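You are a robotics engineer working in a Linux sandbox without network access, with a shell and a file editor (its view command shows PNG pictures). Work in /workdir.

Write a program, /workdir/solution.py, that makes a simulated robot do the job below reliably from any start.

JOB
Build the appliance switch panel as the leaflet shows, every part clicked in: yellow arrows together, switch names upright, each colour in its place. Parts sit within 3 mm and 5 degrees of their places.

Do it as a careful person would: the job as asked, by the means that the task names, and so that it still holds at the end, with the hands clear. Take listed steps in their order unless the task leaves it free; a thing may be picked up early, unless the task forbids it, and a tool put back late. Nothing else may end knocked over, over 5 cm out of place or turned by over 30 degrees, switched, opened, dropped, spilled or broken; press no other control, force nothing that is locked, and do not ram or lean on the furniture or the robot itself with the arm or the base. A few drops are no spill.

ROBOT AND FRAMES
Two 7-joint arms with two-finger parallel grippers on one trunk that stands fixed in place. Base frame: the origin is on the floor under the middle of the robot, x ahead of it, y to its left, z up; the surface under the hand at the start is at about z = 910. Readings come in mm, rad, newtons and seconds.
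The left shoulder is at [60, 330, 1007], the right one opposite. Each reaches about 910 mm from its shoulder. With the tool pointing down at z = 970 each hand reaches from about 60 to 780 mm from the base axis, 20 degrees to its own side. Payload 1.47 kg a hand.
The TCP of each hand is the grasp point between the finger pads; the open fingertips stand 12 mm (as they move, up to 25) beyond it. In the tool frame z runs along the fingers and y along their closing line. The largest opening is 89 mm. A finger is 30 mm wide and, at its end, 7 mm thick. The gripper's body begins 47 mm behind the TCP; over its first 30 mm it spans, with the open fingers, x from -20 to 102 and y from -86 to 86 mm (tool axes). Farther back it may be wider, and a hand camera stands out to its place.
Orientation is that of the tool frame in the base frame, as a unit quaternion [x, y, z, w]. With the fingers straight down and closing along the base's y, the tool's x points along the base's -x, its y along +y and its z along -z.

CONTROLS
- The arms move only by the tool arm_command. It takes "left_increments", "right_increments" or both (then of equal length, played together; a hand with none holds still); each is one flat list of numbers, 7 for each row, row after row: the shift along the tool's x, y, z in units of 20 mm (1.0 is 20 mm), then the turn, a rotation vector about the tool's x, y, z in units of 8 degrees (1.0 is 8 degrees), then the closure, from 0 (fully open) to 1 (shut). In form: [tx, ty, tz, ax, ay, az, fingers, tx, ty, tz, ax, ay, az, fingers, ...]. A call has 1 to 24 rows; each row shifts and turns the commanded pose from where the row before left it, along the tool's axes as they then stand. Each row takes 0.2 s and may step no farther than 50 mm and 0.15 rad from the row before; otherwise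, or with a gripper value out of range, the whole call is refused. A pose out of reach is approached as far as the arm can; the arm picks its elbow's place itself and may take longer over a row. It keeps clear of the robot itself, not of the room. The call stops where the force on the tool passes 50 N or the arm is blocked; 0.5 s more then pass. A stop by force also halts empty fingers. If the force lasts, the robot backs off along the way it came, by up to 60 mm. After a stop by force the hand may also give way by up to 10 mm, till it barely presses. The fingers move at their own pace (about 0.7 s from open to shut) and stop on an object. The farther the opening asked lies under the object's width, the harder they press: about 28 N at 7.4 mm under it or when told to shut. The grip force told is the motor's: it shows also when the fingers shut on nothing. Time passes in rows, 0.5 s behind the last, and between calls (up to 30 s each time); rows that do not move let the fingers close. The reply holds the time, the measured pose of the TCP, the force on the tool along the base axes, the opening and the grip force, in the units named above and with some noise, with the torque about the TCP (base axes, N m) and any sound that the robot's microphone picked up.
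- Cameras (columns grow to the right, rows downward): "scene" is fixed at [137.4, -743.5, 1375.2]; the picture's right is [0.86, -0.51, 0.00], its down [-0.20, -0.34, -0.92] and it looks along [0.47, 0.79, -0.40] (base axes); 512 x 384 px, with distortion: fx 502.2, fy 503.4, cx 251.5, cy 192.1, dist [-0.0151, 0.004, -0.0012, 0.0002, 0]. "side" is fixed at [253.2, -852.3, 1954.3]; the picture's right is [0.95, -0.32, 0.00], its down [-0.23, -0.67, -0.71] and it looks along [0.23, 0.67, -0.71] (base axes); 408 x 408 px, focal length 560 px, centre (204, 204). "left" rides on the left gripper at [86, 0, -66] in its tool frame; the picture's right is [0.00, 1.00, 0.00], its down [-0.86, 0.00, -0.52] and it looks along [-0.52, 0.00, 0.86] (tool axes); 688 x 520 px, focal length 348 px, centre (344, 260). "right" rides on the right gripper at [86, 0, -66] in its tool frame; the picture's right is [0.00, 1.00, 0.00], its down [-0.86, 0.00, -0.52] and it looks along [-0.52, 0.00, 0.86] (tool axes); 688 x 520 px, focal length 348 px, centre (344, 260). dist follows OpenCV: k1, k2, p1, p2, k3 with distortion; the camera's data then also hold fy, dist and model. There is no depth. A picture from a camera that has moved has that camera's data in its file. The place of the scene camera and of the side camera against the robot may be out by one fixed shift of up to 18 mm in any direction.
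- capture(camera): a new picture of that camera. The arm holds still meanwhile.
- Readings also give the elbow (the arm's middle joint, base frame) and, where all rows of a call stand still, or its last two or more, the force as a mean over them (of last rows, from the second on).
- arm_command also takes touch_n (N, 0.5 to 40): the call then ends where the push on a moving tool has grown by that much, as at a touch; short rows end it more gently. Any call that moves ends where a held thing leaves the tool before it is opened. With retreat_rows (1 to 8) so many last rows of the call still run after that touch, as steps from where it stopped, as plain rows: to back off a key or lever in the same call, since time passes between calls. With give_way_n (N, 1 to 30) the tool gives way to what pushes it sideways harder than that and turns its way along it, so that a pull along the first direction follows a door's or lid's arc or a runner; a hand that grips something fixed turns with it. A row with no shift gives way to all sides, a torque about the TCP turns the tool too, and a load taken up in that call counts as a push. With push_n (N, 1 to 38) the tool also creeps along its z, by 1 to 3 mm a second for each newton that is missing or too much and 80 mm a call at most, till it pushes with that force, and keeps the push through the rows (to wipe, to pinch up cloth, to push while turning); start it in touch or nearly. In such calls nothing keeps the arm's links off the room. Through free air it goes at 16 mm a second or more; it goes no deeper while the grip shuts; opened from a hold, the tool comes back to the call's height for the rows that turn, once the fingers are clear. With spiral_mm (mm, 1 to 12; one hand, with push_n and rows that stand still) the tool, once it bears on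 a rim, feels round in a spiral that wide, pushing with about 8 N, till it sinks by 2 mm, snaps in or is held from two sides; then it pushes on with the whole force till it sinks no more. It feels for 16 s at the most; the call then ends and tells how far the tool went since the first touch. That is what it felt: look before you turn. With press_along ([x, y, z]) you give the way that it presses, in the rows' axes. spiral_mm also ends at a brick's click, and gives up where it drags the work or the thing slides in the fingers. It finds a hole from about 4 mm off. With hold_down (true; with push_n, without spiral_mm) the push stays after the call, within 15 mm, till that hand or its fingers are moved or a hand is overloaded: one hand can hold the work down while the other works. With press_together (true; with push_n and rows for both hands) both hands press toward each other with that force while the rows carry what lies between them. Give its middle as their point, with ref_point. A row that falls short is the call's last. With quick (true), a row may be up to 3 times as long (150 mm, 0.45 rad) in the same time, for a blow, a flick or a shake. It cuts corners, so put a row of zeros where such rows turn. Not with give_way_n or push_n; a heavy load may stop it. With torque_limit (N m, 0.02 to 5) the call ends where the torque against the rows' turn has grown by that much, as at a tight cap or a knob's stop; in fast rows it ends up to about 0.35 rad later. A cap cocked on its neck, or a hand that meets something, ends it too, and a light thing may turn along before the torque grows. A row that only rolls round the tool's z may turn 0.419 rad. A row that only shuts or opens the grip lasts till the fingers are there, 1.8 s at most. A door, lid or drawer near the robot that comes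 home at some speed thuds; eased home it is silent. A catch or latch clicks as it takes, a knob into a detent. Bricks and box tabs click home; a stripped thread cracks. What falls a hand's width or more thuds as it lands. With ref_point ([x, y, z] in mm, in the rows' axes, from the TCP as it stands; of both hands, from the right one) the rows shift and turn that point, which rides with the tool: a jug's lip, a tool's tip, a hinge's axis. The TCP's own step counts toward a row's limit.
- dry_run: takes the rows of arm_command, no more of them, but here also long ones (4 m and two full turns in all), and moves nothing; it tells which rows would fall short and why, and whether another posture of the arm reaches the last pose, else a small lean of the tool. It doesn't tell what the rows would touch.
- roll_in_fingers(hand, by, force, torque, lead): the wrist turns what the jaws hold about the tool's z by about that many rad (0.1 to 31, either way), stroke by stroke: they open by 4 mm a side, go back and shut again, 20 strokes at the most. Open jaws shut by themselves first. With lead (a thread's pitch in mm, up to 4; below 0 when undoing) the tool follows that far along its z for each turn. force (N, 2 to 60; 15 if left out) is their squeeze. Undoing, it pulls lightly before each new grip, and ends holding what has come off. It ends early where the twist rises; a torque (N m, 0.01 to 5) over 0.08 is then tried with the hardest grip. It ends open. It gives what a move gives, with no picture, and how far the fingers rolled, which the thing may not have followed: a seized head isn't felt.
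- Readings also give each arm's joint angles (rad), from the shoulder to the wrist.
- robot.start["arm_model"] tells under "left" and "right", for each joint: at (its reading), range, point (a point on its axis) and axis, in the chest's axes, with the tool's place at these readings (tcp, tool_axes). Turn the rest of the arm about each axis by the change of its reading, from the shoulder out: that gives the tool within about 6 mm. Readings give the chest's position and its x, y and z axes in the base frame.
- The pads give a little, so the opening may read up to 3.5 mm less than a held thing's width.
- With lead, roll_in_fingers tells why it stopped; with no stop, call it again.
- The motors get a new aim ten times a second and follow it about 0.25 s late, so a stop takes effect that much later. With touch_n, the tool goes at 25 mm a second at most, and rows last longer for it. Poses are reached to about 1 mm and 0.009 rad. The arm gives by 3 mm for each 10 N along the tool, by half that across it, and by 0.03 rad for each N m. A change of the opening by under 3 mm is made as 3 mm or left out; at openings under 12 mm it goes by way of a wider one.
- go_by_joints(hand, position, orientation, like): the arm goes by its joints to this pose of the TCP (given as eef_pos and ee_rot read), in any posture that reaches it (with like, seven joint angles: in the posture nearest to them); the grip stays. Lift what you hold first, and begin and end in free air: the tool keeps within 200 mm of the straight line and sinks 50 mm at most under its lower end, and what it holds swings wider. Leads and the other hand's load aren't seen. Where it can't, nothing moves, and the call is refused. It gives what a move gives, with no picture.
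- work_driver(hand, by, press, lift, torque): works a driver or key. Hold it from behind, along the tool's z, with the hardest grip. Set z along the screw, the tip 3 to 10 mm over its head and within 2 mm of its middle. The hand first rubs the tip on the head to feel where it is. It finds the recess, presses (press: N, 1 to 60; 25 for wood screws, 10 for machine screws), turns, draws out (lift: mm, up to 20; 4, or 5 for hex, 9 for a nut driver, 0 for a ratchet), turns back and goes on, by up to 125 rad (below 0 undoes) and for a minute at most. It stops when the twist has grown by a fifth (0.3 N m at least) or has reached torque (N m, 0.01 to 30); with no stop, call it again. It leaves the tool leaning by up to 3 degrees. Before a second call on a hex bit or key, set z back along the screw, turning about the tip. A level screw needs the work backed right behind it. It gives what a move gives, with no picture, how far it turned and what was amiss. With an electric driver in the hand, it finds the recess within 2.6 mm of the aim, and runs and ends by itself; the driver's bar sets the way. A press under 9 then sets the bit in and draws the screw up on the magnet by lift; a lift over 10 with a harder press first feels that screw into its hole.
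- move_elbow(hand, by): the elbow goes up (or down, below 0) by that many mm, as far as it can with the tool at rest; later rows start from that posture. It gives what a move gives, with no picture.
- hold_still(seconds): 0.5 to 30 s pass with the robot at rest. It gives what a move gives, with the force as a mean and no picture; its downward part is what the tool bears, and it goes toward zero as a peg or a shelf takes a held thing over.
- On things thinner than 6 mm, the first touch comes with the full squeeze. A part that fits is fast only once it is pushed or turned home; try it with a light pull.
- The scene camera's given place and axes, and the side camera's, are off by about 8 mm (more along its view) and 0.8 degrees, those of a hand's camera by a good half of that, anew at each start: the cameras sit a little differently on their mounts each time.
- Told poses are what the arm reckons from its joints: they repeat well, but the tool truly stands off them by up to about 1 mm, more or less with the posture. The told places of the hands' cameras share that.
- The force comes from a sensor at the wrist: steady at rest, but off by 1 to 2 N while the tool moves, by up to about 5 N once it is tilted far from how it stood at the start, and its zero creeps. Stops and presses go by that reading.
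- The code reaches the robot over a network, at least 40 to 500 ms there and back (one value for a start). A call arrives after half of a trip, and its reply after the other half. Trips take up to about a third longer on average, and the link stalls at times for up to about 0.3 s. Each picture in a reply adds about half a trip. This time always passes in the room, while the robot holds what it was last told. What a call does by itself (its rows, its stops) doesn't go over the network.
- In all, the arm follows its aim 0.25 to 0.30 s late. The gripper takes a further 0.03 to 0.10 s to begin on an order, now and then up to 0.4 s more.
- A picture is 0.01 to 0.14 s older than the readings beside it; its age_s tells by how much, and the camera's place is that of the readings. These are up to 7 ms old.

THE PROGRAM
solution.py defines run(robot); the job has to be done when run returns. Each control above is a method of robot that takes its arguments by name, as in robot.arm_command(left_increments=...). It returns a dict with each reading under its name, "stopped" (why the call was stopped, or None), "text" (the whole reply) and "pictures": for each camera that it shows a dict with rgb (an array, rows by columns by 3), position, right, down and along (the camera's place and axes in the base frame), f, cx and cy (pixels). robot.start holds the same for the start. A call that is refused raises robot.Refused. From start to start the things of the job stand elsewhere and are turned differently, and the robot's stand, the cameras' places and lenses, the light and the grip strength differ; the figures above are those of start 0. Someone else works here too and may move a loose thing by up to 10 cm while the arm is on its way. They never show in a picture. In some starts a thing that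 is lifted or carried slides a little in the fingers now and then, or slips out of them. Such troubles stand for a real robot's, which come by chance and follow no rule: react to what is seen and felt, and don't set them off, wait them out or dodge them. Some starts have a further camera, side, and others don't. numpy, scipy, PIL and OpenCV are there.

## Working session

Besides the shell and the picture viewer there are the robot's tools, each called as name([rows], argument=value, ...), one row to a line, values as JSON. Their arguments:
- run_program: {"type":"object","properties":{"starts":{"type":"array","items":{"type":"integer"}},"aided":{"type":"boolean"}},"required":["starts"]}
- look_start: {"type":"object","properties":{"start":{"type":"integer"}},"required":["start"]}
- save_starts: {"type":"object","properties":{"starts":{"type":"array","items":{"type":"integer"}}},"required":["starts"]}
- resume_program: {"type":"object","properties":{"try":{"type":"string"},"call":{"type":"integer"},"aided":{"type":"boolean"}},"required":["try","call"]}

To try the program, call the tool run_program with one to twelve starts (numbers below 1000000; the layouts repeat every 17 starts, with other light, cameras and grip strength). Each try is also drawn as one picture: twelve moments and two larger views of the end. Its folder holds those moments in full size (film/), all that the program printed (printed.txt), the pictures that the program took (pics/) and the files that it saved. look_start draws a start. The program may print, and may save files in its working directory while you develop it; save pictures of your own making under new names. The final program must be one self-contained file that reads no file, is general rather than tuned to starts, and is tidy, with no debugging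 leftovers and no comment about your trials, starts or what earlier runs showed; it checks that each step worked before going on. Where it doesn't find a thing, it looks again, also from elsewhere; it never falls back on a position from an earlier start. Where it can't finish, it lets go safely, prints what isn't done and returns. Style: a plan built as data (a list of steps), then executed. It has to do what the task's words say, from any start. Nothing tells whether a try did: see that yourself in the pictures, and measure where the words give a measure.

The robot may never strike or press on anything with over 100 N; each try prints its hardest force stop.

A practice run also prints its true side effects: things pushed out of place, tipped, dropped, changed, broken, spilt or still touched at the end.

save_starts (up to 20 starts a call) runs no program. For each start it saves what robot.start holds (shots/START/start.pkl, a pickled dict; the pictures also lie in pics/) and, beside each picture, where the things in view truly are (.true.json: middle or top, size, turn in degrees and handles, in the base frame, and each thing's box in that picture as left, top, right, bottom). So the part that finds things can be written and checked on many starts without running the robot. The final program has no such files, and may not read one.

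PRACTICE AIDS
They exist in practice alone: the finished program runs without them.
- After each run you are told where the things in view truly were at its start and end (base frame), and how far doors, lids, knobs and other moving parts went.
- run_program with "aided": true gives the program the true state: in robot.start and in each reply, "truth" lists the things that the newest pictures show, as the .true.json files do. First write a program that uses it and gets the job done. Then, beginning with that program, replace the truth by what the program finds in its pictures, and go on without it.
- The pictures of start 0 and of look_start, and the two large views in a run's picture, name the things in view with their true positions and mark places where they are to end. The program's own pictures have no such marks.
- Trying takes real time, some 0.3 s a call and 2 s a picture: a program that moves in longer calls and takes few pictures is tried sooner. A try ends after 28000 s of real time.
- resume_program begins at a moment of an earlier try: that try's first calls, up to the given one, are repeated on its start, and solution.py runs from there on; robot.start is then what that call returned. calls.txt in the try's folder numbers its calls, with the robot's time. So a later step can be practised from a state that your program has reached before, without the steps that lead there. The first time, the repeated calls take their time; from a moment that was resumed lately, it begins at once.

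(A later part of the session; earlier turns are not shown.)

View /workdir/v/m.png

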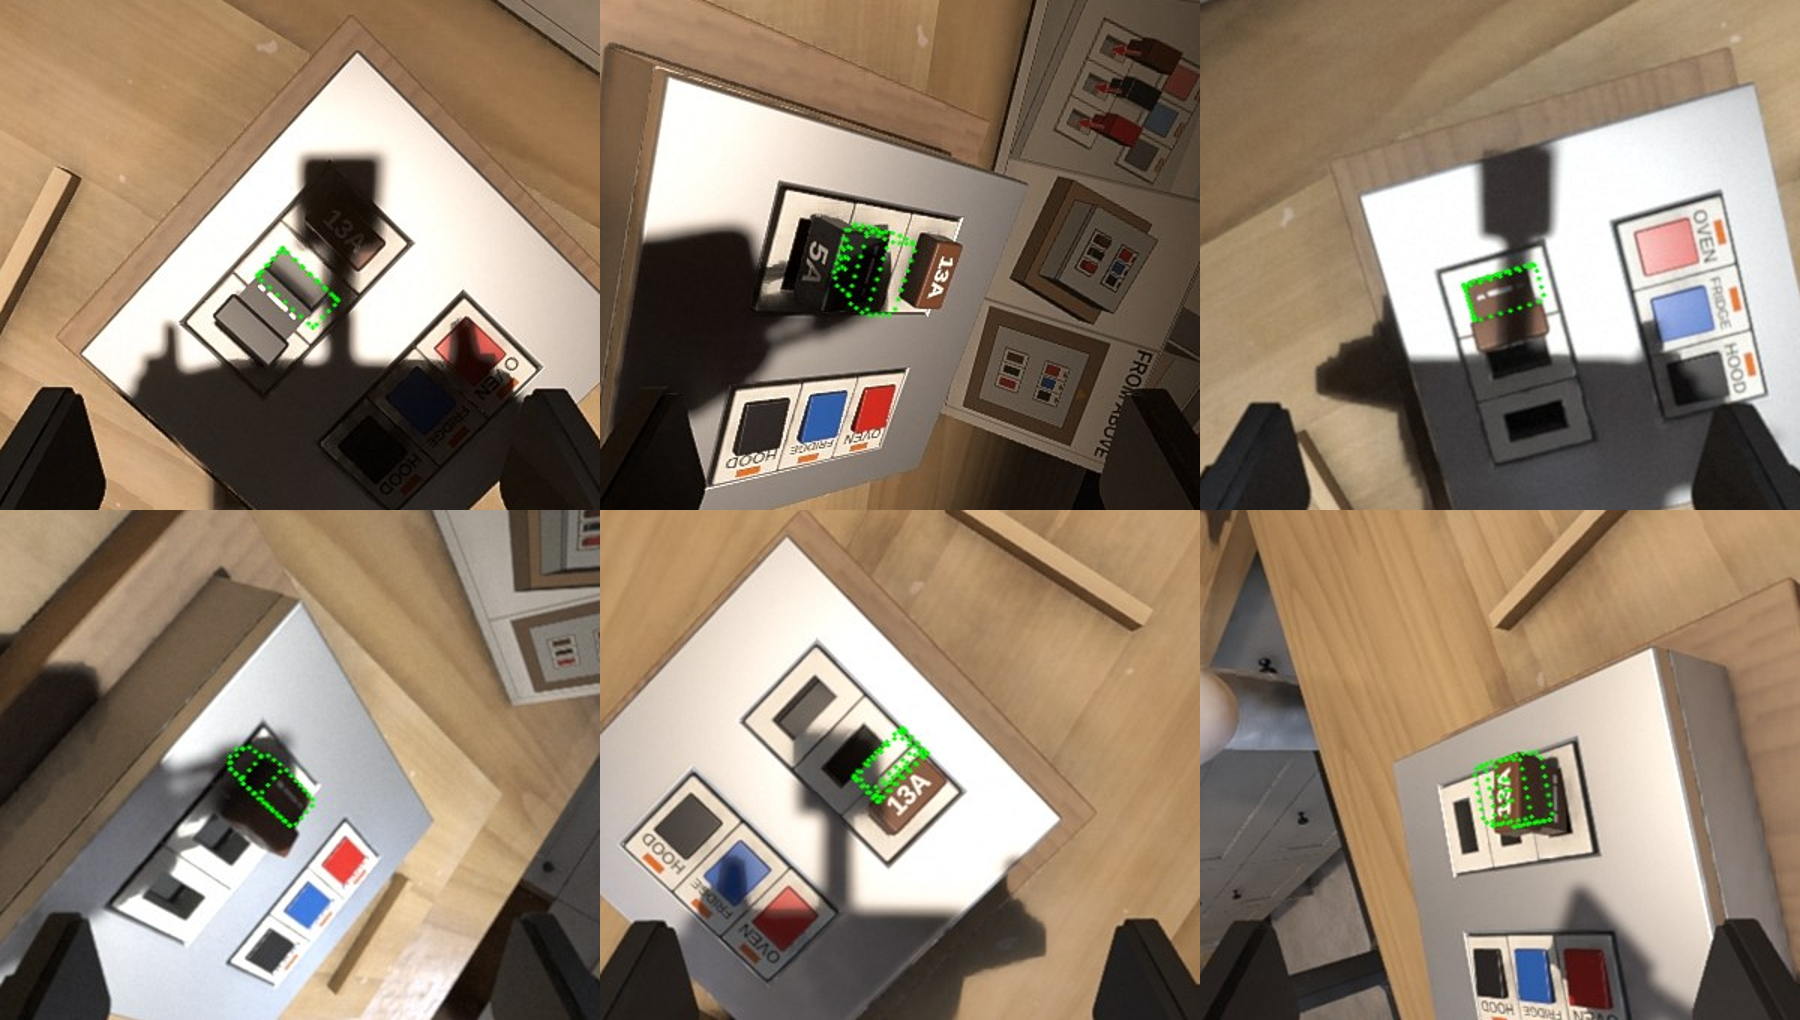

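```bash
cd /workdir && cat src/p1.py && cat mk.sh && cat ed.py
```

```text
"""Builds the appliance switch panel of the leaflet.

The hand cameras survey the table, and models of the things are fitted to the pictures. Each part
is then picked up, stood upright on the table first if it lies on its side, set into its place and
pressed until it is heard to click. Lengths are in mm, and a pose is a 4 x 4 matrix.
"""
from dataclasses import dataclass, field, replace
from functools import cached_property
from heapq import heappop, heappush
from itertools import product

import cv2
import numpy as np
from scipy.spatial.transform import Rotation

# ---------------------------------------------------------------------------------------- poses

X, Y, Z = np.eye(3)
TABLE = 910.0


def pose(axes=np.eye(3), place=np.zeros(3)):
    axes, place = np.asarray(axes, float), np.asarray(place, float)
    result = np.zeros(np.broadcast_shapes(axes.shape[:-2], place.shape[:-1]) + (4, 4))
    result[..., :3, :3], result[..., :3, 3], result[..., 3, 3] = axes, place, 1
    return result


def shift(x=0, y=0, z=0):
    return pose(place=np.stack(np.broadcast_arrays(x, y, z), -1))


def rotation(vector):
    vector = np.asarray(vector, float)
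    return Rotation.from_rotvec(vector.reshape(-1, 3)).as_matrix().reshape(vector.shape + (3,))


def turn(axis, degrees):
    return pose(rotation(np.radians(degrees)[..., None] * axis))


def inverse(at):
    back = np.swapaxes(at[..., :3, :3], -1, -2)
    return pose(back, -(back @ at[..., :3, 3:])[..., 0])


def nudged(at, step):
    """The pose moved by step[:3] and turned about its own origin by step[3:], in base axes."""
    return pose(rotation(step[..., 3:]) @ at[..., :3, :3], at[..., :3, 3] + step[..., :3])


def difference(new, old):
    """The step that nudges the old pose into the new one."""
    spin = Rotation.from_matrix(new[:3, :3] @ old[:3, :3].T).as_rotvec()
    return np.concatenate([new[:3, 3] - old[:3, 3], spin])


def carry(at, points):
    return points @ np.swapaxes(at[..., :3, :3], -1, -2) + at[..., None, :3, 3]


def chain(*sets):
    """Every product of one pose out of each set."""
    result = np.eye(4)[None]
    for poses in sets:
        result = (result[:, None] @ np.reshape(poses, (1, -1, 4, 4))).reshape(-1, 4, 4)
    return result


def grid(*ranges):
    return np.stack(np.meshgrid(*ranges, indexing="ij"), -1).reshape(-1, len(ranges)).astype(float)


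def length(vector):
    return np.linalg.norm(vector, axis=-1)


def unit(vector):
    return vector / np.maximum(length(vector), 1e-9)[..., None]


def dot(a, b):
    return (a * b).sum(-1)


# --------------------------------------------------------------------------------------- shapes

def block(*spans):
    """Lower and upper corner of a box; a span is (from, to), or a half width about zero."""
    return np.array([sorted(span) if np.ndim(span) else (-span, span) for span in spans], float).T


def corners(blocks):
    return np.array([list(product(*one.T)) for one in blocks])


def ring(x, y, z):
    """The four edges of a level rectangle."""
    (x0, y0), (x1, y1) = block(x, y)
    points = [(x0, y0, z), (x1, y0, z), (x1, y1, z), (x0, y1, z)]
    return [(points[i - 1], points[i]) for i in range(4)]


def posts(x, y, top, bottom):
    return [((a * x, b * y, top), (a * x, b * y, bottom)) for a in (-1, 1) for b in (-1, 1)]


def blocked(starts, ends, blocks, inset=0.2):
    """Whether each straight line passes through any of the blocks."""
    way = (ends - starts)[..., None, :]
    way = np.where(np.abs(way) < 1e-9, 1e-9, way)
    near = (blocks[:, 0] + inset - starts[..., None, :]) / way
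    far = (blocks[:, 1] - inset - starts[..., None, :]) / way
    enter, leave = np.minimum(near, far).max(-1), np.maximum(near, far).min(-1)
    return ((enter < leave) & (leave > 0) & (enter < 1)).any(-1)


def sphere_points(count):
    height, around = np.linspace(-1, 1, 2 * count + 1)[1::2], np.arange(count) * 2.39996
    return np.c_[np.sqrt(1 - height ** 2)[:, None] * np.c_[np.cos(around), np.sin(around)], height]


SIGHT_LINES = sphere_points(300)


class Shape:
    """Solid blocks, the edges that show in a picture, and spots on the faces that are not wood.

    The origin is the middle of the front face, z points out of it and y toward the yellow arrow.
    The tone is 1 for a light thing and -1 for a dark one; the arrows are spots that are yellow.
    """

    def __init__(self, blocks, edges=(), spacing=1, spots=(), contrasts=(), tone=0, arrows=()):
        self.blocks, self.tone, self.arrows = np.array(blocks), tone, np.reshape(arrows, (-1, 3))
        self.corners = corners(self.blocks).reshape(-1, 3)
        self.middle = (self.corners.min(0) + self.corners.max(0)) / 2
        points, tangents = [], []
        for start, end in np.array(edges, float):
            count = max(1, round(length(end - start) / spacing))
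            points += list(start + (end - start) * (np.arange(count)[:, None] + 0.6) / (count + 0.2))
            tangents += [unit(end - start)] * count
        self.points, self.tangents = np.reshape(points, (-1, 3)), np.reshape(tangents, (-1, 3))
        self.spots = np.reshape(spots, (-1, 3)).astype(float)
        self.contrasts = np.reshape(contrasts, (-1, 2, 3)).astype(float)   # a light and a dark spot

    @cached_property
    def seen_from(self):
        """For each line of sight, which edge points, spots and contrasts face the camera."""
        def seen(points):
            return ~blocked(points[None], points + 500 * SIGHT_LINES[:, None], self.blocks)
        return seen(self.points), seen(self.spots), seen(self.contrasts[:, 0]) & seen(self.contrasts[:, 1])


def joined(shape, part, place):
    """A shape with a part added to it."""
    both = Shape(np.concatenate([shape.blocks, part.blocks + place]), spots=shape.spots)
    both.points, both.tangents = np.r_[shape.points, part.points + place], np.r_[shape.tangents, part.tangents]
    return both


def side_spots(x, y, z):
    """Two spots on each side face of a block, at one height."""
    return ([(a * x, b * y / 2, z) for a in (-1, 1) for b in (-1, 1)]
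            + [(a * x / 2, b * y, z) for a in (-1, 1) for b in (-1, 1)])


def plug_shape(head, body, foot, depths, marks=(), contrasts=()):
    """A head on a narrower body that tapers to a foot: a module or a fuse carrier."""
    neck, taper, end = np.negative(depths)
    edges = (ring(*head, 0) + ring(*head, neck) + posts(*head, 0, neck) + posts(*body, neck, taper)
             + ring(*body, taper) + ring(*foot, end) + list(marks))
    blocks = [block(*head, (neck, 0)), block(*body, (taper, neck)), block(*foot, (end, taper))]
    spots = side_spots(*head, neck / 2) + side_spots(*body, neck - 3) + side_spots(*body, taper + 2)
    spots += [(a * foot[0] / 2, b * foot[1] / 2, z) for a in (-1, 1) for b in (-1, 1) for z in (0, end)]
    return Shape(blocks, edges, depths[-1] / 7, spots, contrasts)


def grille_shape(half, window_x, window_y, thickness, **marks):
    """A square sheet with two windows and a bar between them: the frame or the plate."""
    (near, far), z = window_y, (-thickness, 0)
    blocks, edges = [block(window_x, near, z)], ring(half, half, 0)
    for side in (-1, 1):
        blocks += [block(window_x, (side * far, side * half), z), block((side * window_x, side * half), half, z)]
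        edges += ring(window_x, (side * near, side * far), 0)
    spots = [(x, y, 0) for x, y in grid((-55, -20, 20, 55), (-60, 0, 60))] + list(grid((-55, 55), (-30, 30), (0,)))
    return Shape(blocks, edges, 11, spots, **marks)


def box_shape():
    walls = [block((s * 70, s * 73), 73, (-45, 0)) for s in (-1, 1)]
    walls += [block(70, (s * 70, s * 73), (-45, 0)) for s in (-1, 1)]
    edges = ring(73, 73, 0) + ring(70, 70, 0) + ring(73, 73, -45) + posts(73, 73, 0, -45) + ring(100, 95, -45)
    return Shape(walls + [block(100, 95, (-85, -45))], edges, 16, grid((-64, 0, 64), (-64, 0, 64), (-5,)),
                 tone=1, arrows=np.r_[grid((-3, 3), (42, 46), (-42,)), grid((-3, 3), (80, 84), (-44.5,))])


def leaflet_shape():
    """The sheet, in its own plane, with its origin at the middle of its lower edge."""
    edges = ring(210, (0, 297), 0) + [((x, 6, 0), (x, 262, 0)) for x in (-102, 0, 102)]
    return Shape([block(210, (0, 297), (-90, 0))], edges, 25, grid(np.arange(-190, 191, 38), (6, 125), (0,)))


def board_shape():
    """The parts board with its three nests, and the rails for the frame and the plate."""
    nests = [block((-350, -320), (y - 22, y + 22), (0, 13)) for y in (40, -20, -80)]
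    rails = [block((x - 6, x + 6), (-101, 21), (0, 14)) for x in (-264, -156, 161, 269)]
    return Shape([block(360, 135, (-9, 0))] + nests + rails, ring(360, 135, 0), 40)


BOX = box_shape()
BOARD = board_shape()
LEAFLET = leaflet_shape()
FRAME = grille_shape(69, 38, (16.3, 49.7), 5, tone=-1, arrows=grid((-3, 3), (56, 59), (0,)))
PLATE = grille_shape(73, 38.7, (12.7, 53.3), 10, tone=1)
MODULE = plug_shape((12.2, 19), (12.1, 16.1), (10.4, 14.4), (10.8, 35.4, 37), contrasts=[
    *zip(side_spots(12.2, 19, -5), side_spots(12.1, 16.1, -17)),
    *zip(side_spots(10.2, 16.6, 0)[::2], side_spots(12.1, 16.1, -24)[::2]),
    *zip(side_spots(10.2, 16.6, 0)[1:4:2], side_spots(2, 4, 0)[1:4:2])])
CARRIER = plug_shape((6.2, 12.7), (5, 11), (3.5, 9.8), (10.5, 21.4, 24.8),
                     marks=[((x, -6, z), (x, 6, z)) for x in (-5.3, 5.3) for z in (-17.4, -19.2)],
                     contrasts=[((x, y, -18.3), (x, y, -14)) for x in (-5.3, 5.3) for y in (-3, -1, 1, 3)]
                     + [((x, y, 0), (x, 10.5 * np.sign(y), 0)) for x in (-1.5, 1.5) for y in (-3, 3)])


def fingertip(opening):
    """How far the fingertips stand beyond the tool's centre point."""
    return np.sqrt(55 ** 2 - (opening / 2 - 9) ** 2) - 30.04


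def finger_blocks(opening):
    inner, tip = opening / 2, fingertip(opening)
    sizes = ((15, 7, 0, 11), (15, 12.5, 11, 42), (16, 27, 36, 62))
    return np.array([block(x, (side * inner, side * (inner + thick)), (tip - back, tip - front))
                     for x, thick, front, back in sizes for side in (-1, 1)])


@dataclass(eq=False)
class Thing:
    shape: Shape
    pose: np.ndarray
    name: str = ""
    sure: bool = False   # whether the name was read from close by
    views: list = field(default_factory=list)   # the close pictures of it since it last moved

    @property
    def middle(self):
        return carry(self.pose, self.shape.middle[None])[0]


#!/bin/sh
cd /workdir; cat src/p1.py src/p2.py src/p3.py src/p4.py > solution.py; [ "$1" = final ] || cat dbg.py >> solution.py; python3 -m py_compile solution.py; wc -l solution.py
def sub(f,a,b):
    s=open(f).read(); assert s.count(a)==1,(f,a,s.count(a)); open(f,'w').write(s.replace(a,b))
def between(f,a,z,b):
    s=open(f).read(); assert s.count(a)==1,(f,a,s.count(a)); i=s.index(a); j=s.index(z,i+len(a)); open(f,'w').write(s[:i]+b+s[j:])
```

```bash
cd /workdir && cat src/p2.py
```

```text
# --------------------------------------------------------------------------------------- seeing

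RANDOM = np.random.default_rng(0)
TURNS = 8   # directions that edges are sorted into


class Camera:
    """What is learned about one hand's camera: how it sits on its mount, and how wood looks in it."""

    def __init__(self):
        self.mount = np.eye(4)
        self.wood_tint = self.wood_light = None


class View:
    """One picture, with maps of its edges and of what is not wood."""

    def __init__(self, picture, camera, tool, opening):
        self.camera, self.tool, self.opening = camera, tool, opening
        axes = np.array([picture["right"], picture["down"], picture["along"]], float).T
        self.told = pose(Rotation.from_matrix(axes).as_matrix(), picture["position"])
        self.focal, self.centre = picture["f"], np.array([picture["cx"], picture["cy"]]) - 0.5
        self.rgb = np.asarray(picture["rgb"])
        self.maps = {}

    @property
    def pose(self):
        return self.told @ self.camera.mount

    def project(self, points):
        local = carry(inverse(self.pose), points)
        return self.centre + self.focal * local[..., :2] / np.maximum(local[..., 2:], 1)

    def sample(self, values, points):
        """A map's values at points of the room; zero outside the picture and on the fingers."""
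        values = self.map(values) if isinstance(values, str) else values
        pixels = np.clip(np.rint(self.project(points)), 0, np.array(values.shape[1::-1]) - 1).astype(int)
        return values[pixels[..., 1], pixels[..., 0]]

    def map(self, name, *arguments):
        key = (name, *arguments)
        if key not in self.maps:
            self.maps[key] = getattr(self, "_" + name)(*arguments)
        return self.maps[key]

    def _clear(self):
        clear = np.zeros(self.rgb.shape[:2], np.uint8)
        clear[3:-26, 3:-3] = 1
        for points in corners(finger_blocks(self.opening)):
            cv2.fillConvexPoly(clear, cv2.convexHull(self.project(carry(self.tool, points)).astype(np.int32)), 0)
        return cv2.erode(clear, np.ones((7, 7), np.uint8))

    def _shade(self):
        return np.log(cv2.GaussianBlur(self.rgb.astype(np.float32), (0, 0), 0.7) + 25)

    def _light(self):
        return (self.map("shade")[..., 1] - self.camera.wood_light) * self.map("clear")

    def _yellow(self):
        return np.clip(self.tint()[..., 1] - self.camera.wood_tint[1] - 0.2, 0, 0.5) * self.map("clear")

    def tint(self):
        """The logarithms of red over green and of green over blue."""
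        logs = np.log(cv2.GaussianBlur(self.rgb.astype(np.float32), (0, 0), 1.2) + 6)
        return logs[..., :2] - logs[..., 1:]

    def _foreign(self):
        """From -1 on wood to 1 on what is greyer or redder than wood."""
        tint = self.tint() - self.camera.wood_tint
        grey = (-tint[..., 0] - tint[..., 1] - 0.27) / 0.09
        red = (tint[..., 0] - 0.6 * tint[..., 1] - 0.09) / 0.05
        return (np.clip(np.maximum(grey, red), -1, 1) * self.map("clear")).astype(np.float16)

    def _edges(self, spread):
        """For each direction, how clear an edge runs within so many pixels, in hundredths."""
        across, down = (cv2.Sobel(self.map("shade"), -1, *order, scale=1 / 8) for order in ((1, 0), (0, 1)))
        xx, xy, yy = (cv2.GaussianBlur(np.einsum("ijk,ijk->ij", a, b), (0, 0), 0.8)
                      for a, b in ((across, across), (across, down), (down, down)))
        disc = cv2.getStructuringElement(cv2.MORPH_ELLIPSE, (spread // 2 * 2 + 1,) * 2)
        maps = []
        for angle in np.arange(TURNS) * 2 * np.pi / TURNS:
            lean = (yy - xx) * np.float32(np.cos(angle)) - 2 * xy * np.float32(np.sin(angle))
            strength = np.maximum(lean - 0.45 * (xx + yy), 0)
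            strength = cv2.dilate(np.sqrt(strength / (strength + 0.006)), disc)
            strength = cv2.GaussianBlur(strength, (0, 0), max(spread / 2.5, 0.3))
            maps.append(((strength - 0.3) * 100 * self.map("clear")).astype(np.int8))
        return np.array(maps)

    def hidden(self, points, things):
        """Which points of the room are out of the picture, or behind the fingers or the things."""
        hidden = self.sample("clear", points) == 0
        for thing in things:
            back = inverse(thing.pose)
            hidden |= blocked(carry(back, points), carry(back, self.pose[None, :3, 3]), thing.shape.blocks)
        return hidden


def learn_wood(camera, views):
    """Takes the middling tint of the warm-coloured pixels for that of wood."""
    tints = np.concatenate([view.tint()[:320:4, ::4].reshape(-1, 2) for view in views])
    warmth = tints.sum(1)
    warm = warmth > np.percentile(warmth, 75) - 0.25
    camera.wood_tint = np.median(tints[warm], 0)
    camera.wood_light = np.median(np.concatenate([view.map("shade")[:320:4, ::4, 1].ravel() for view in views])[warm])


def likeness(shape, poses, views, spread=None):
    """How well the pictures bear out each pose of a shape: by its faces, and by its edges too
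    where a spread in pixels is given. One is about the most that a full view adds."""
    total = np.zeros(len(poses))
    for view, first in product(views, range(0, len(poses), 4000)):
        at = poses[first:first + 4000]
        eye = carry(inverse(at), view.pose[None, :3, 3])[:, 0] - shape.middle
        edges, spots, contrasts = (seen[(eye @ SIGHT_LINES.T).argmax(1)] for seen in shape.seen_from)
        score = 0.5 * dot(view.sample("foreign", carry(at, shape.spots)), spots * 1.0) / len(shape.spots)
        if shape.tone:
            score += 0.5 * shape.tone * np.clip(view.sample("light", carry(at, shape.spots)), -0.5, 0.5).mean(1)
        if len(shape.contrasts):
            light, dark = (carry(at, shape.contrasts[:, i]) for i in (0, 1))
            step = np.clip((view.sample("light", light) - view.sample("light", dark)) / 0.5, -1, 1)
            score += 0.7 * dot(step, contrasts * view.sample("clear", light)) / len(shape.contrasts)
        if spread is not None:
            score += 2.5 * dot(edge_strengths(shape, at, view, spread), edges) / len(shape.points)
        total[first:first + 4000] += score
    return total


def edge_strengths(shape, poses, view, spread):
    local = (inverse(view.pose) @ poses).astype(np.float32)
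    x, y, z = np.moveaxis(local[:, :3, :3] @ shape.points.T.astype(np.float32) + local[:, :3, 3:], 1, 0)
    dx, dy, dz = np.moveaxis(local[:, :3, :3] @ shape.tangents.T.astype(np.float32), 1, 0)
    x, y = x / np.maximum(z, 1), y / np.maximum(z, 1)
    direction = np.rint(np.arctan2(dy - y * dz, dx - x * dz) * (TURNS / np.pi)).astype(int) % TURNS
    maps = view.map("edges", spread)
    column = np.clip(x * view.focal + view.centre[0] + 0.5, 0, maps.shape[2] - 1).astype(int)
    row = np.clip(y * view.focal + view.centre[1] + 0.5, 0, maps.shape[1] - 1).astype(int)
    return maps[direction, row, column] / 100


def distinct(shape, poses, scores, count, apart):
    """The best poses that differ from each other, half turns about z counting as the same."""
    marks, chosen = carry(poses, shape.corners[[0, 7]]), []
    twins = carry(poses, shape.corners[[0, 7]] * (-1, -1, 1))
    scores = scores.copy()
    while len(chosen) < count and scores.max() > -np.inf:
        chosen.append(scores.argmax())
        for other in (marks, twins):
            scores[length(other - marks[chosen[-1]]).max(1) < apart] = -np.inf
    return poses[chosen]


def climb(shape, poses, views, spread, shifts, turns, rounds=4, tries=40):
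    """Improves each pose by random steps of shrinking size; gives the poses and their scores."""
    centre = pose(place=shape.middle)
    for size in np.geomspace(1, 0.4, rounds):
        steps = RANDOM.normal(size=(len(poses), tries, 6)) * np.r_[shifts, np.radians(turns)] * size
        steps[:, 0] = 0
        trials = nudged(poses[:, None] @ centre, steps) @ inverse(centre)
        scores = likeness(shape, trials.reshape(-1, 4, 4), views, spread).reshape(len(poses), tries)
        poses = trials[np.arange(len(poses)), scores.argmax(1)]
    return poses, scores.max(1)


def edge_offsets(thing, view, reach, others):
    """Seeks each edge point that shows within reach pixels across its edge.

    Gives how far off the edge lies, and how that changes with the thing's pose and the camera's.
    Points for which no edge is found get an offset that is not a number.
    """
    points = carry(thing.pose, thing.shape.points)
    shown = ~view.hidden(points, [thing, *others]) & (points[:, 2] > TABLE - 3)
    points, tangents = points[shown], thing.shape.tangents[shown] @ thing.pose[:3, :3].T
    if not len(points):
        return np.zeros(0), np.zeros((0, 6)), np.zeros((0, 6))
    pixels = view.project(points)
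    along = unit(view.project(points + 0.1 * tangents) - pixels)
    across = along[:, ::-1] * (1, -1)
    steps = np.arange(-reach - 1, reach + 1.1, 0.5)
    line = pixels[:, None] + across[:, None] * steps[:, None]
    profile = sum(cv2.remap(view.map("shade"), (line + side * along[:, None]).astype(np.float32), None,
                            cv2.INTER_LINEAR) for side in (-2, 0, 2)) / 3
    slope = length(profile[:, 2:] - profile[:, :-2])
    before, here, after = slope[:, :-2], slope[:, 1:-1], slope[:, 2:]
    steps = steps[2:-2]
    merit = (here >= after) * (here > before) * np.minimum(here, 0.2) * np.exp(-2 * (steps / reach) ** 2)
    best = np.arange(len(points)), merit.argmax(1)
    between = 0.25 * (before - after)[best] / np.minimum((before - 2 * here + after)[best], -1e-6)
    offsets = np.where(merit[best] > 0.022, steps[best[1]] + np.clip(between, -0.5, 0.5), np.nan)

    local = carry(inverse(view.pose), points)
    in_camera = np.c_[across, -dot(across, local[:, :2]) / local[:, 2]] * view.focal / local[:, 2:]
    in_room = in_camera @ view.pose[:3, :3].T
    return (offsets, np.c_[in_room, np.cross(points - thing.pose[:3, 3], in_room)],
            -np.c_[in_camera, np.cross(local, in_camera)])


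def stiffness(shifts, turns, axes=np.eye(3)):
    """The weight of a belief that a pose is right within so many mm and degrees along the axes."""
    both = np.kron(np.eye(2), axes)
    return both @ np.diag(1 / np.r_[np.ones(3) * shifts, np.radians(np.ones(3) * turns)] ** 2) @ both.T


def align(things, views, beliefs, reaches=(4, 3, 2), others=(), cameras=()):
    """Fits the poses of the things, and the mounts of the given cameras, to the edges in the views."""
    believed = [thing.pose for thing in things]
    size = 6 * (len(things) + len(cameras))
    for reach in reaches:
        offsets, slopes = [], []
        for (i, thing), view in product(enumerate(things), views):
            found, by_pose, by_mount = edge_offsets(thing, view, reach, [*others, *things[:i], *things[i + 1:]])
            slope = np.zeros((len(found), size // 6, 6))
            slope[:, i] = by_pose
            if view.camera in cameras:
                slope[:, len(things) + cameras.index(view.camera)] = by_mount
            offsets.append(found[np.isfinite(found)])
            slopes.append(slope[np.isfinite(found)].reshape(-1, size))
        offsets, slopes = np.concatenate(offsets), np.concatenate(slopes)
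        weight, pull, step = np.zeros((size, size)), np.zeros(size), np.zeros(size)
        priors = [(belief, difference(old, thing.pose)) for thing, old, belief in zip(things, believed, beliefs)]
        priors += [(stiffness(4, 0.5), difference(np.eye(4), camera.mount)) for camera in cameras]
        for i, (belief, gap) in enumerate(priors):
            weight[6 * i:6 * i + 6, 6 * i:6 * i + 6], pull[6 * i:6 * i + 6] = belief, belief @ gap
        for tolerance in np.geomspace(reach / 2, max(0.6, reach / 6), 5):
            trusted = slopes.T / (1 + ((offsets - slopes @ step) / tolerance) ** 2)
            step = np.linalg.solve(weight + trusted @ slopes, pull + trusted @ offsets)
        for thing, change in zip(things, step.reshape(-1, 6)):
            thing.pose = nudged(thing.pose, change)
        for camera, change in zip(cameras, step.reshape(-1, 6)[len(things):]):
            camera.mount = camera.mount @ nudged(np.eye(4), change)


def agreement(thing, views, others=(), within=1.5):
    """The share of the thing's edge points in sight that lie on an edge of the pictures."""
    offsets = np.concatenate([edge_offsets(thing, view, 3, others)[0] for view in views])
    return np.sum(np.abs(offsets) < within) / max(len(offsets), 15)


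def refit(thing, guesses, view, belief, others=()):
    """Fits a thing that may have shifted a little to one picture, starting from many guesses."""
    shape, before = thing.shape, thing.pose
    starts = distinct(shape, guesses, likeness(shape, guesses, [view], 5), 8, 2.5)
    trials = [Thing(shape, at) for at in (before, *starts)]
    for trial in trials:
        align([trial], [view], [belief], (4, 3, 2), others)
    poses = np.array([trial.pose for trial in trials])
    moved = np.array([length(difference(at, before) * np.repeat([0.006, 0.6], 3)) for at in poses])
    scores = [agreement(trial, [view], others) for trial in trials] + 0.5 * likeness(shape, poses, [view], 2) - moved
    thing.pose = poses[scores.argmax()]
    return agreement(thing, [view], others, 2)


def find_large(shape, views, stance, yaws, area=((330, 800), (-520, 560)), step=8, leans=0.3):
    """Finds a large thing anywhere in an area, given its height and tilt as a pose."""
    places = grid(*(np.arange(low, high + 1, step) for low, high in area), (0,))
    rough = chain(pose(place=places), turn(Z, yaws[::5]), stance)
    cover = sum(view.sample("foreign", carry(rough, shape.spots)).astype(np.float32) for view in views)
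    cover = np.clip(cover, -1, 1).mean(1).reshape(len(places), -1).max(1)
    seeds = chain(pose(place=places[np.argsort(-cover)[:max(len(places) // 12, 600)]]), turn(Z, yaws), stance)
    best = distinct(shape, seeds, likeness(shape, seeds, views, 10), 12, 20)
    best, scores = climb(shape, best, views, 5, (3, 3, 1.5 + leans / 2), (leans, leans, 2))
    return Thing(shape, best[scores.argmax()])


def face_arrow(thing, views, yaws, others=()):
    """Turns the thing's pose so that y points along its yellow arrow; False if none shows."""
    options = thing.pose @ turn(Z, yaws)
    yellow = np.zeros(len(options))
    for view, (i, option) in product(views, enumerate(options)):
        spots = carry(option, thing.shape.arrows)
        yellow[i] += np.sum(view.sample("yellow", spots) * ~view.hidden(spots, [thing, *others]))
    thing.pose = options[yellow.argmax()]
    return yellow.max() > 0.5 + 2 * np.sort(yellow)[-2]


def unexplained(view, things):
    """The view's map of what is not wood, with the known things blanked out."""
    known = np.zeros(view.rgb.shape[:2], np.uint8)
    for thing in things:
        for points in carry(thing.pose, corners(thing.shape.blocks)):
            cv2.fillConvexPoly(known, cv2.convexHull(view.project(points).astype(np.int32)), 1)
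    return view.map("foreign") * (cv2.dilate(known, np.ones((7, 7), np.uint8)) == 0).astype(np.float32)


def foreignness(views, things, places):
    """From -1 where the views agree on wood to 1 where they agree on something unknown."""
    values = np.array([view.sample(unexplained(view, things), places) for view in views])
    return values.sum(0) / (np.count_nonzero(values, 0) + 1)


def blobs(views, things, area, heights, step=3):
    """Places at which something small and unknown seems to lie, the surest first."""
    ranges = [np.arange(low - 12 * step, high + 12 * step, step) for low, high in area] + [TABLE + np.array(heights)]
    sure = foreignness(views, things, grid(*ranges)).reshape([len(r) for r in ranges])
    sure = cv2.GaussianBlur(sure, (0, 0), 1.3).max(-1)
    sure -= np.maximum(cv2.morphologyEx(sure, cv2.MORPH_OPEN, np.ones((21, 21), np.uint8)), -0.4)
    places = grid(ranges[0][12:-12], ranges[1][12:-12], (TABLE + 12,))
    merit = cv2.GaussianBlur(sure, (0, 0), 1)[12:-12, 12:-12].ravel()
    found = []
    while merit.max() > 0.45 and len(found) < 24:
        found.append(places[merit.argmax()])
        merit[length(places - found[-1]) < 22] = 0
    return found


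LEANS = np.concatenate([turn(Y, [0, -15, 15]), turn(X, [-18, 18])])
RESTS = np.concatenate([chain(turn(Z, np.arange(0, 360, 15)), LEANS, turn(Y, 90)),
                        chain(turn(Z, np.arange(0, 360, 15)), turn(X, 90)),
                        chain(turn(Z, np.arange(0, 180, 15)), turn(X, [0, 180]))])


def resting(shape, attitudes):
    """Poses in which the shape rests on the plane z = 0, with its middle over the origin."""
    poses = attitudes @ pose(place=-shape.middle)
    poses[..., 2, 3] -= carry(poses, shape.corners)[..., 2].min(-1)
    return poses


def best_views(views, point, things, count=5):
    """The nearest views that show a point and its surroundings."""
    around = point + grid((-12, 12), (-12, 12), (10,))
    clear = [view for view in views if view.hidden(around, things).sum() <= 1]
    return sorted(clear, key=lambda view: length(view.pose[:3, 3] - point))[:count]


def find_small(shape, views, places, others):
    """The likeliest pose of a small part that rests at one of the places, and its score."""
    spread = int(np.clip(np.median([5 * view.focal / length(view.pose[:3, 3] - places[0]) for view in views]), 7, 11))
    seeds = chain(pose(place=places), resting(shape, RESTS))
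    best = distinct(shape, seeds, likeness(shape, seeds, views, spread | 1), 30, 8)
    best, scores = climb(shape, best, views, 5, (2, 2, 2), (5, 5, 5))
    best, scores = climb(shape, distinct(shape, best, scores, 10, 4), views, 3, (1, 1, 1), (3, 3, 3))
    best = distinct(shape, best, scores, 4, 3)
    flipped = best[:2] @ pose(place=shape.middle) @ turn(X, 180) @ pose(place=-shape.middle)
    flipped = climb(shape, flipped, views, 3, (1, 1, 1), (4, 4, 4))[0]
    trials = [Thing(shape, at) for at in (*best, *flipped)]
    for trial in trials:
        align([trial], views, [stiffness(3, 8)], (3, 2, 2), others)
    scores = likeness(shape, np.array([trial.pose for trial in trials]), views, 2) / len(views)
    scores = (scores + [agreement(trial, views, others) for trial in trials]) / 2
    return trials[scores.argmax()], scores.max()


def near(place, reach=6, heights=(TABLE, TABLE + 9)):
    """Places around a place, by default on the table and on the parts board."""
    steps = np.arange(-reach, reach + 1, 6)
    return grid(place[0] + steps, place[1] + steps, heights)


def find_parts(shape, count, views, known, area):
    """Up to so many small parts of a shape, which lie on the table or on the board."""
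    found, heights = [], (8, 17) if shape is CARRIER else (14, 23, 36)
    for _ in range(2):
        trials = []
        for place in blobs(views, known + found, area, heights) if len(found) < count else []:
            shown = best_views(views, place, known + found)
            if len(shown) > 1:
                trials.append(find_small(shape, shown, near(place), known + found))
        for trial, score in sorted(trials, key=lambda pair: -pair[1]):
            if score > 0.65 and len(found) < count and all(length(trial.middle - old.middle) > 17 for old in found):
                found.append(trial)
    return found


FACE = grid(np.arange(-10.5, 11, 1.5), np.arange(-17.25, 18, 1.5), (0,))


def painted(*patches):
    """Red over green, green over blue and lightness on a module's face, against its white."""
    colours = np.zeros((len(FACE), 3))
    for x, y, colour in patches:
        colours[(np.abs(FACE[:, 0]) < x) & (y[0] < FACE[:, 1]) & (FACE[:, 1] < y[1])] = colour
    return colours


ROCKERS = {"red": (1.0, 0.1, -1.1), "blue": (-0.45, -0.45, -0.6), "black": (0, 0, -1.1)}
FACES = {colour + " switch": painted((8.2, (-14.2, 5.8), paint), (9, (7.5, 12), (0, 0, -0.3)),
                                     (4, (14, 17), (0.5, 0.6, -0.4))) for colour, paint in ROCKERS.items()}
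FACES["fuse module"] = painted((5.6, (-11.5, 11.5), (0, 0, -1.1)))
CARRIER_REDS = {"black fuse carrier": 0.16, "brown fuse carrier": 0.39, "red fuse carrier": 0.74}


def read_face(module, views, others):
    """Names a module by its face and turns its pose so that y points to the lamp, if views show it."""
    options = [(name, module.pose @ turn(Z, yaw)) for name in FACES for yaw in (0, 180)]
    misfits, weight = np.zeros(len(options)), 0
    for view in views:
        sight = view.pose[:3, 3] - module.pose[:3, 3]
        pixels = (dot(unit(sight), module.pose[:3, 2]) - 0.2) * (view.focal / length(sight)) ** 2
        if pixels > 0 and view.hidden(carry(module.pose, FACE), others).mean() < 0.1:
            colours, weight = np.dstack([view.tint(), view.map("shade")[..., 1]]), weight + pixels
            for i, (name, at) in enumerate(options):
                gaps = view.sample(colours, carry(at, FACE)) - FACES[name]
                misfits[i] += pixels * np.mean(np.abs(gaps - np.median(gaps, 0)) * (1, 1, 0.6))
    name, at = options[misfits.argmin()]
    if weight > 0.7:
        module.name, module.pose = name, at
    return weight > 2


def read_colour(carrier, views, others):
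    """Names a fuse carrier by its colour."""
    spots, reds = carry(carrier.pose, CARRIER.spots), []
    for view in views:
        tints = view.sample(view.tint() - view.camera.wood_tint, spots[~view.hidden(spots, [carrier, *others])])
        reds += list(tints[:, 0] + 0.26)
    if len(reds) > 8:
        carrier.name = min(CARRIER_REDS, key=lambda name: abs(CARRIER_REDS[name] - np.median(reds)))
    return len(reds) > 8
```

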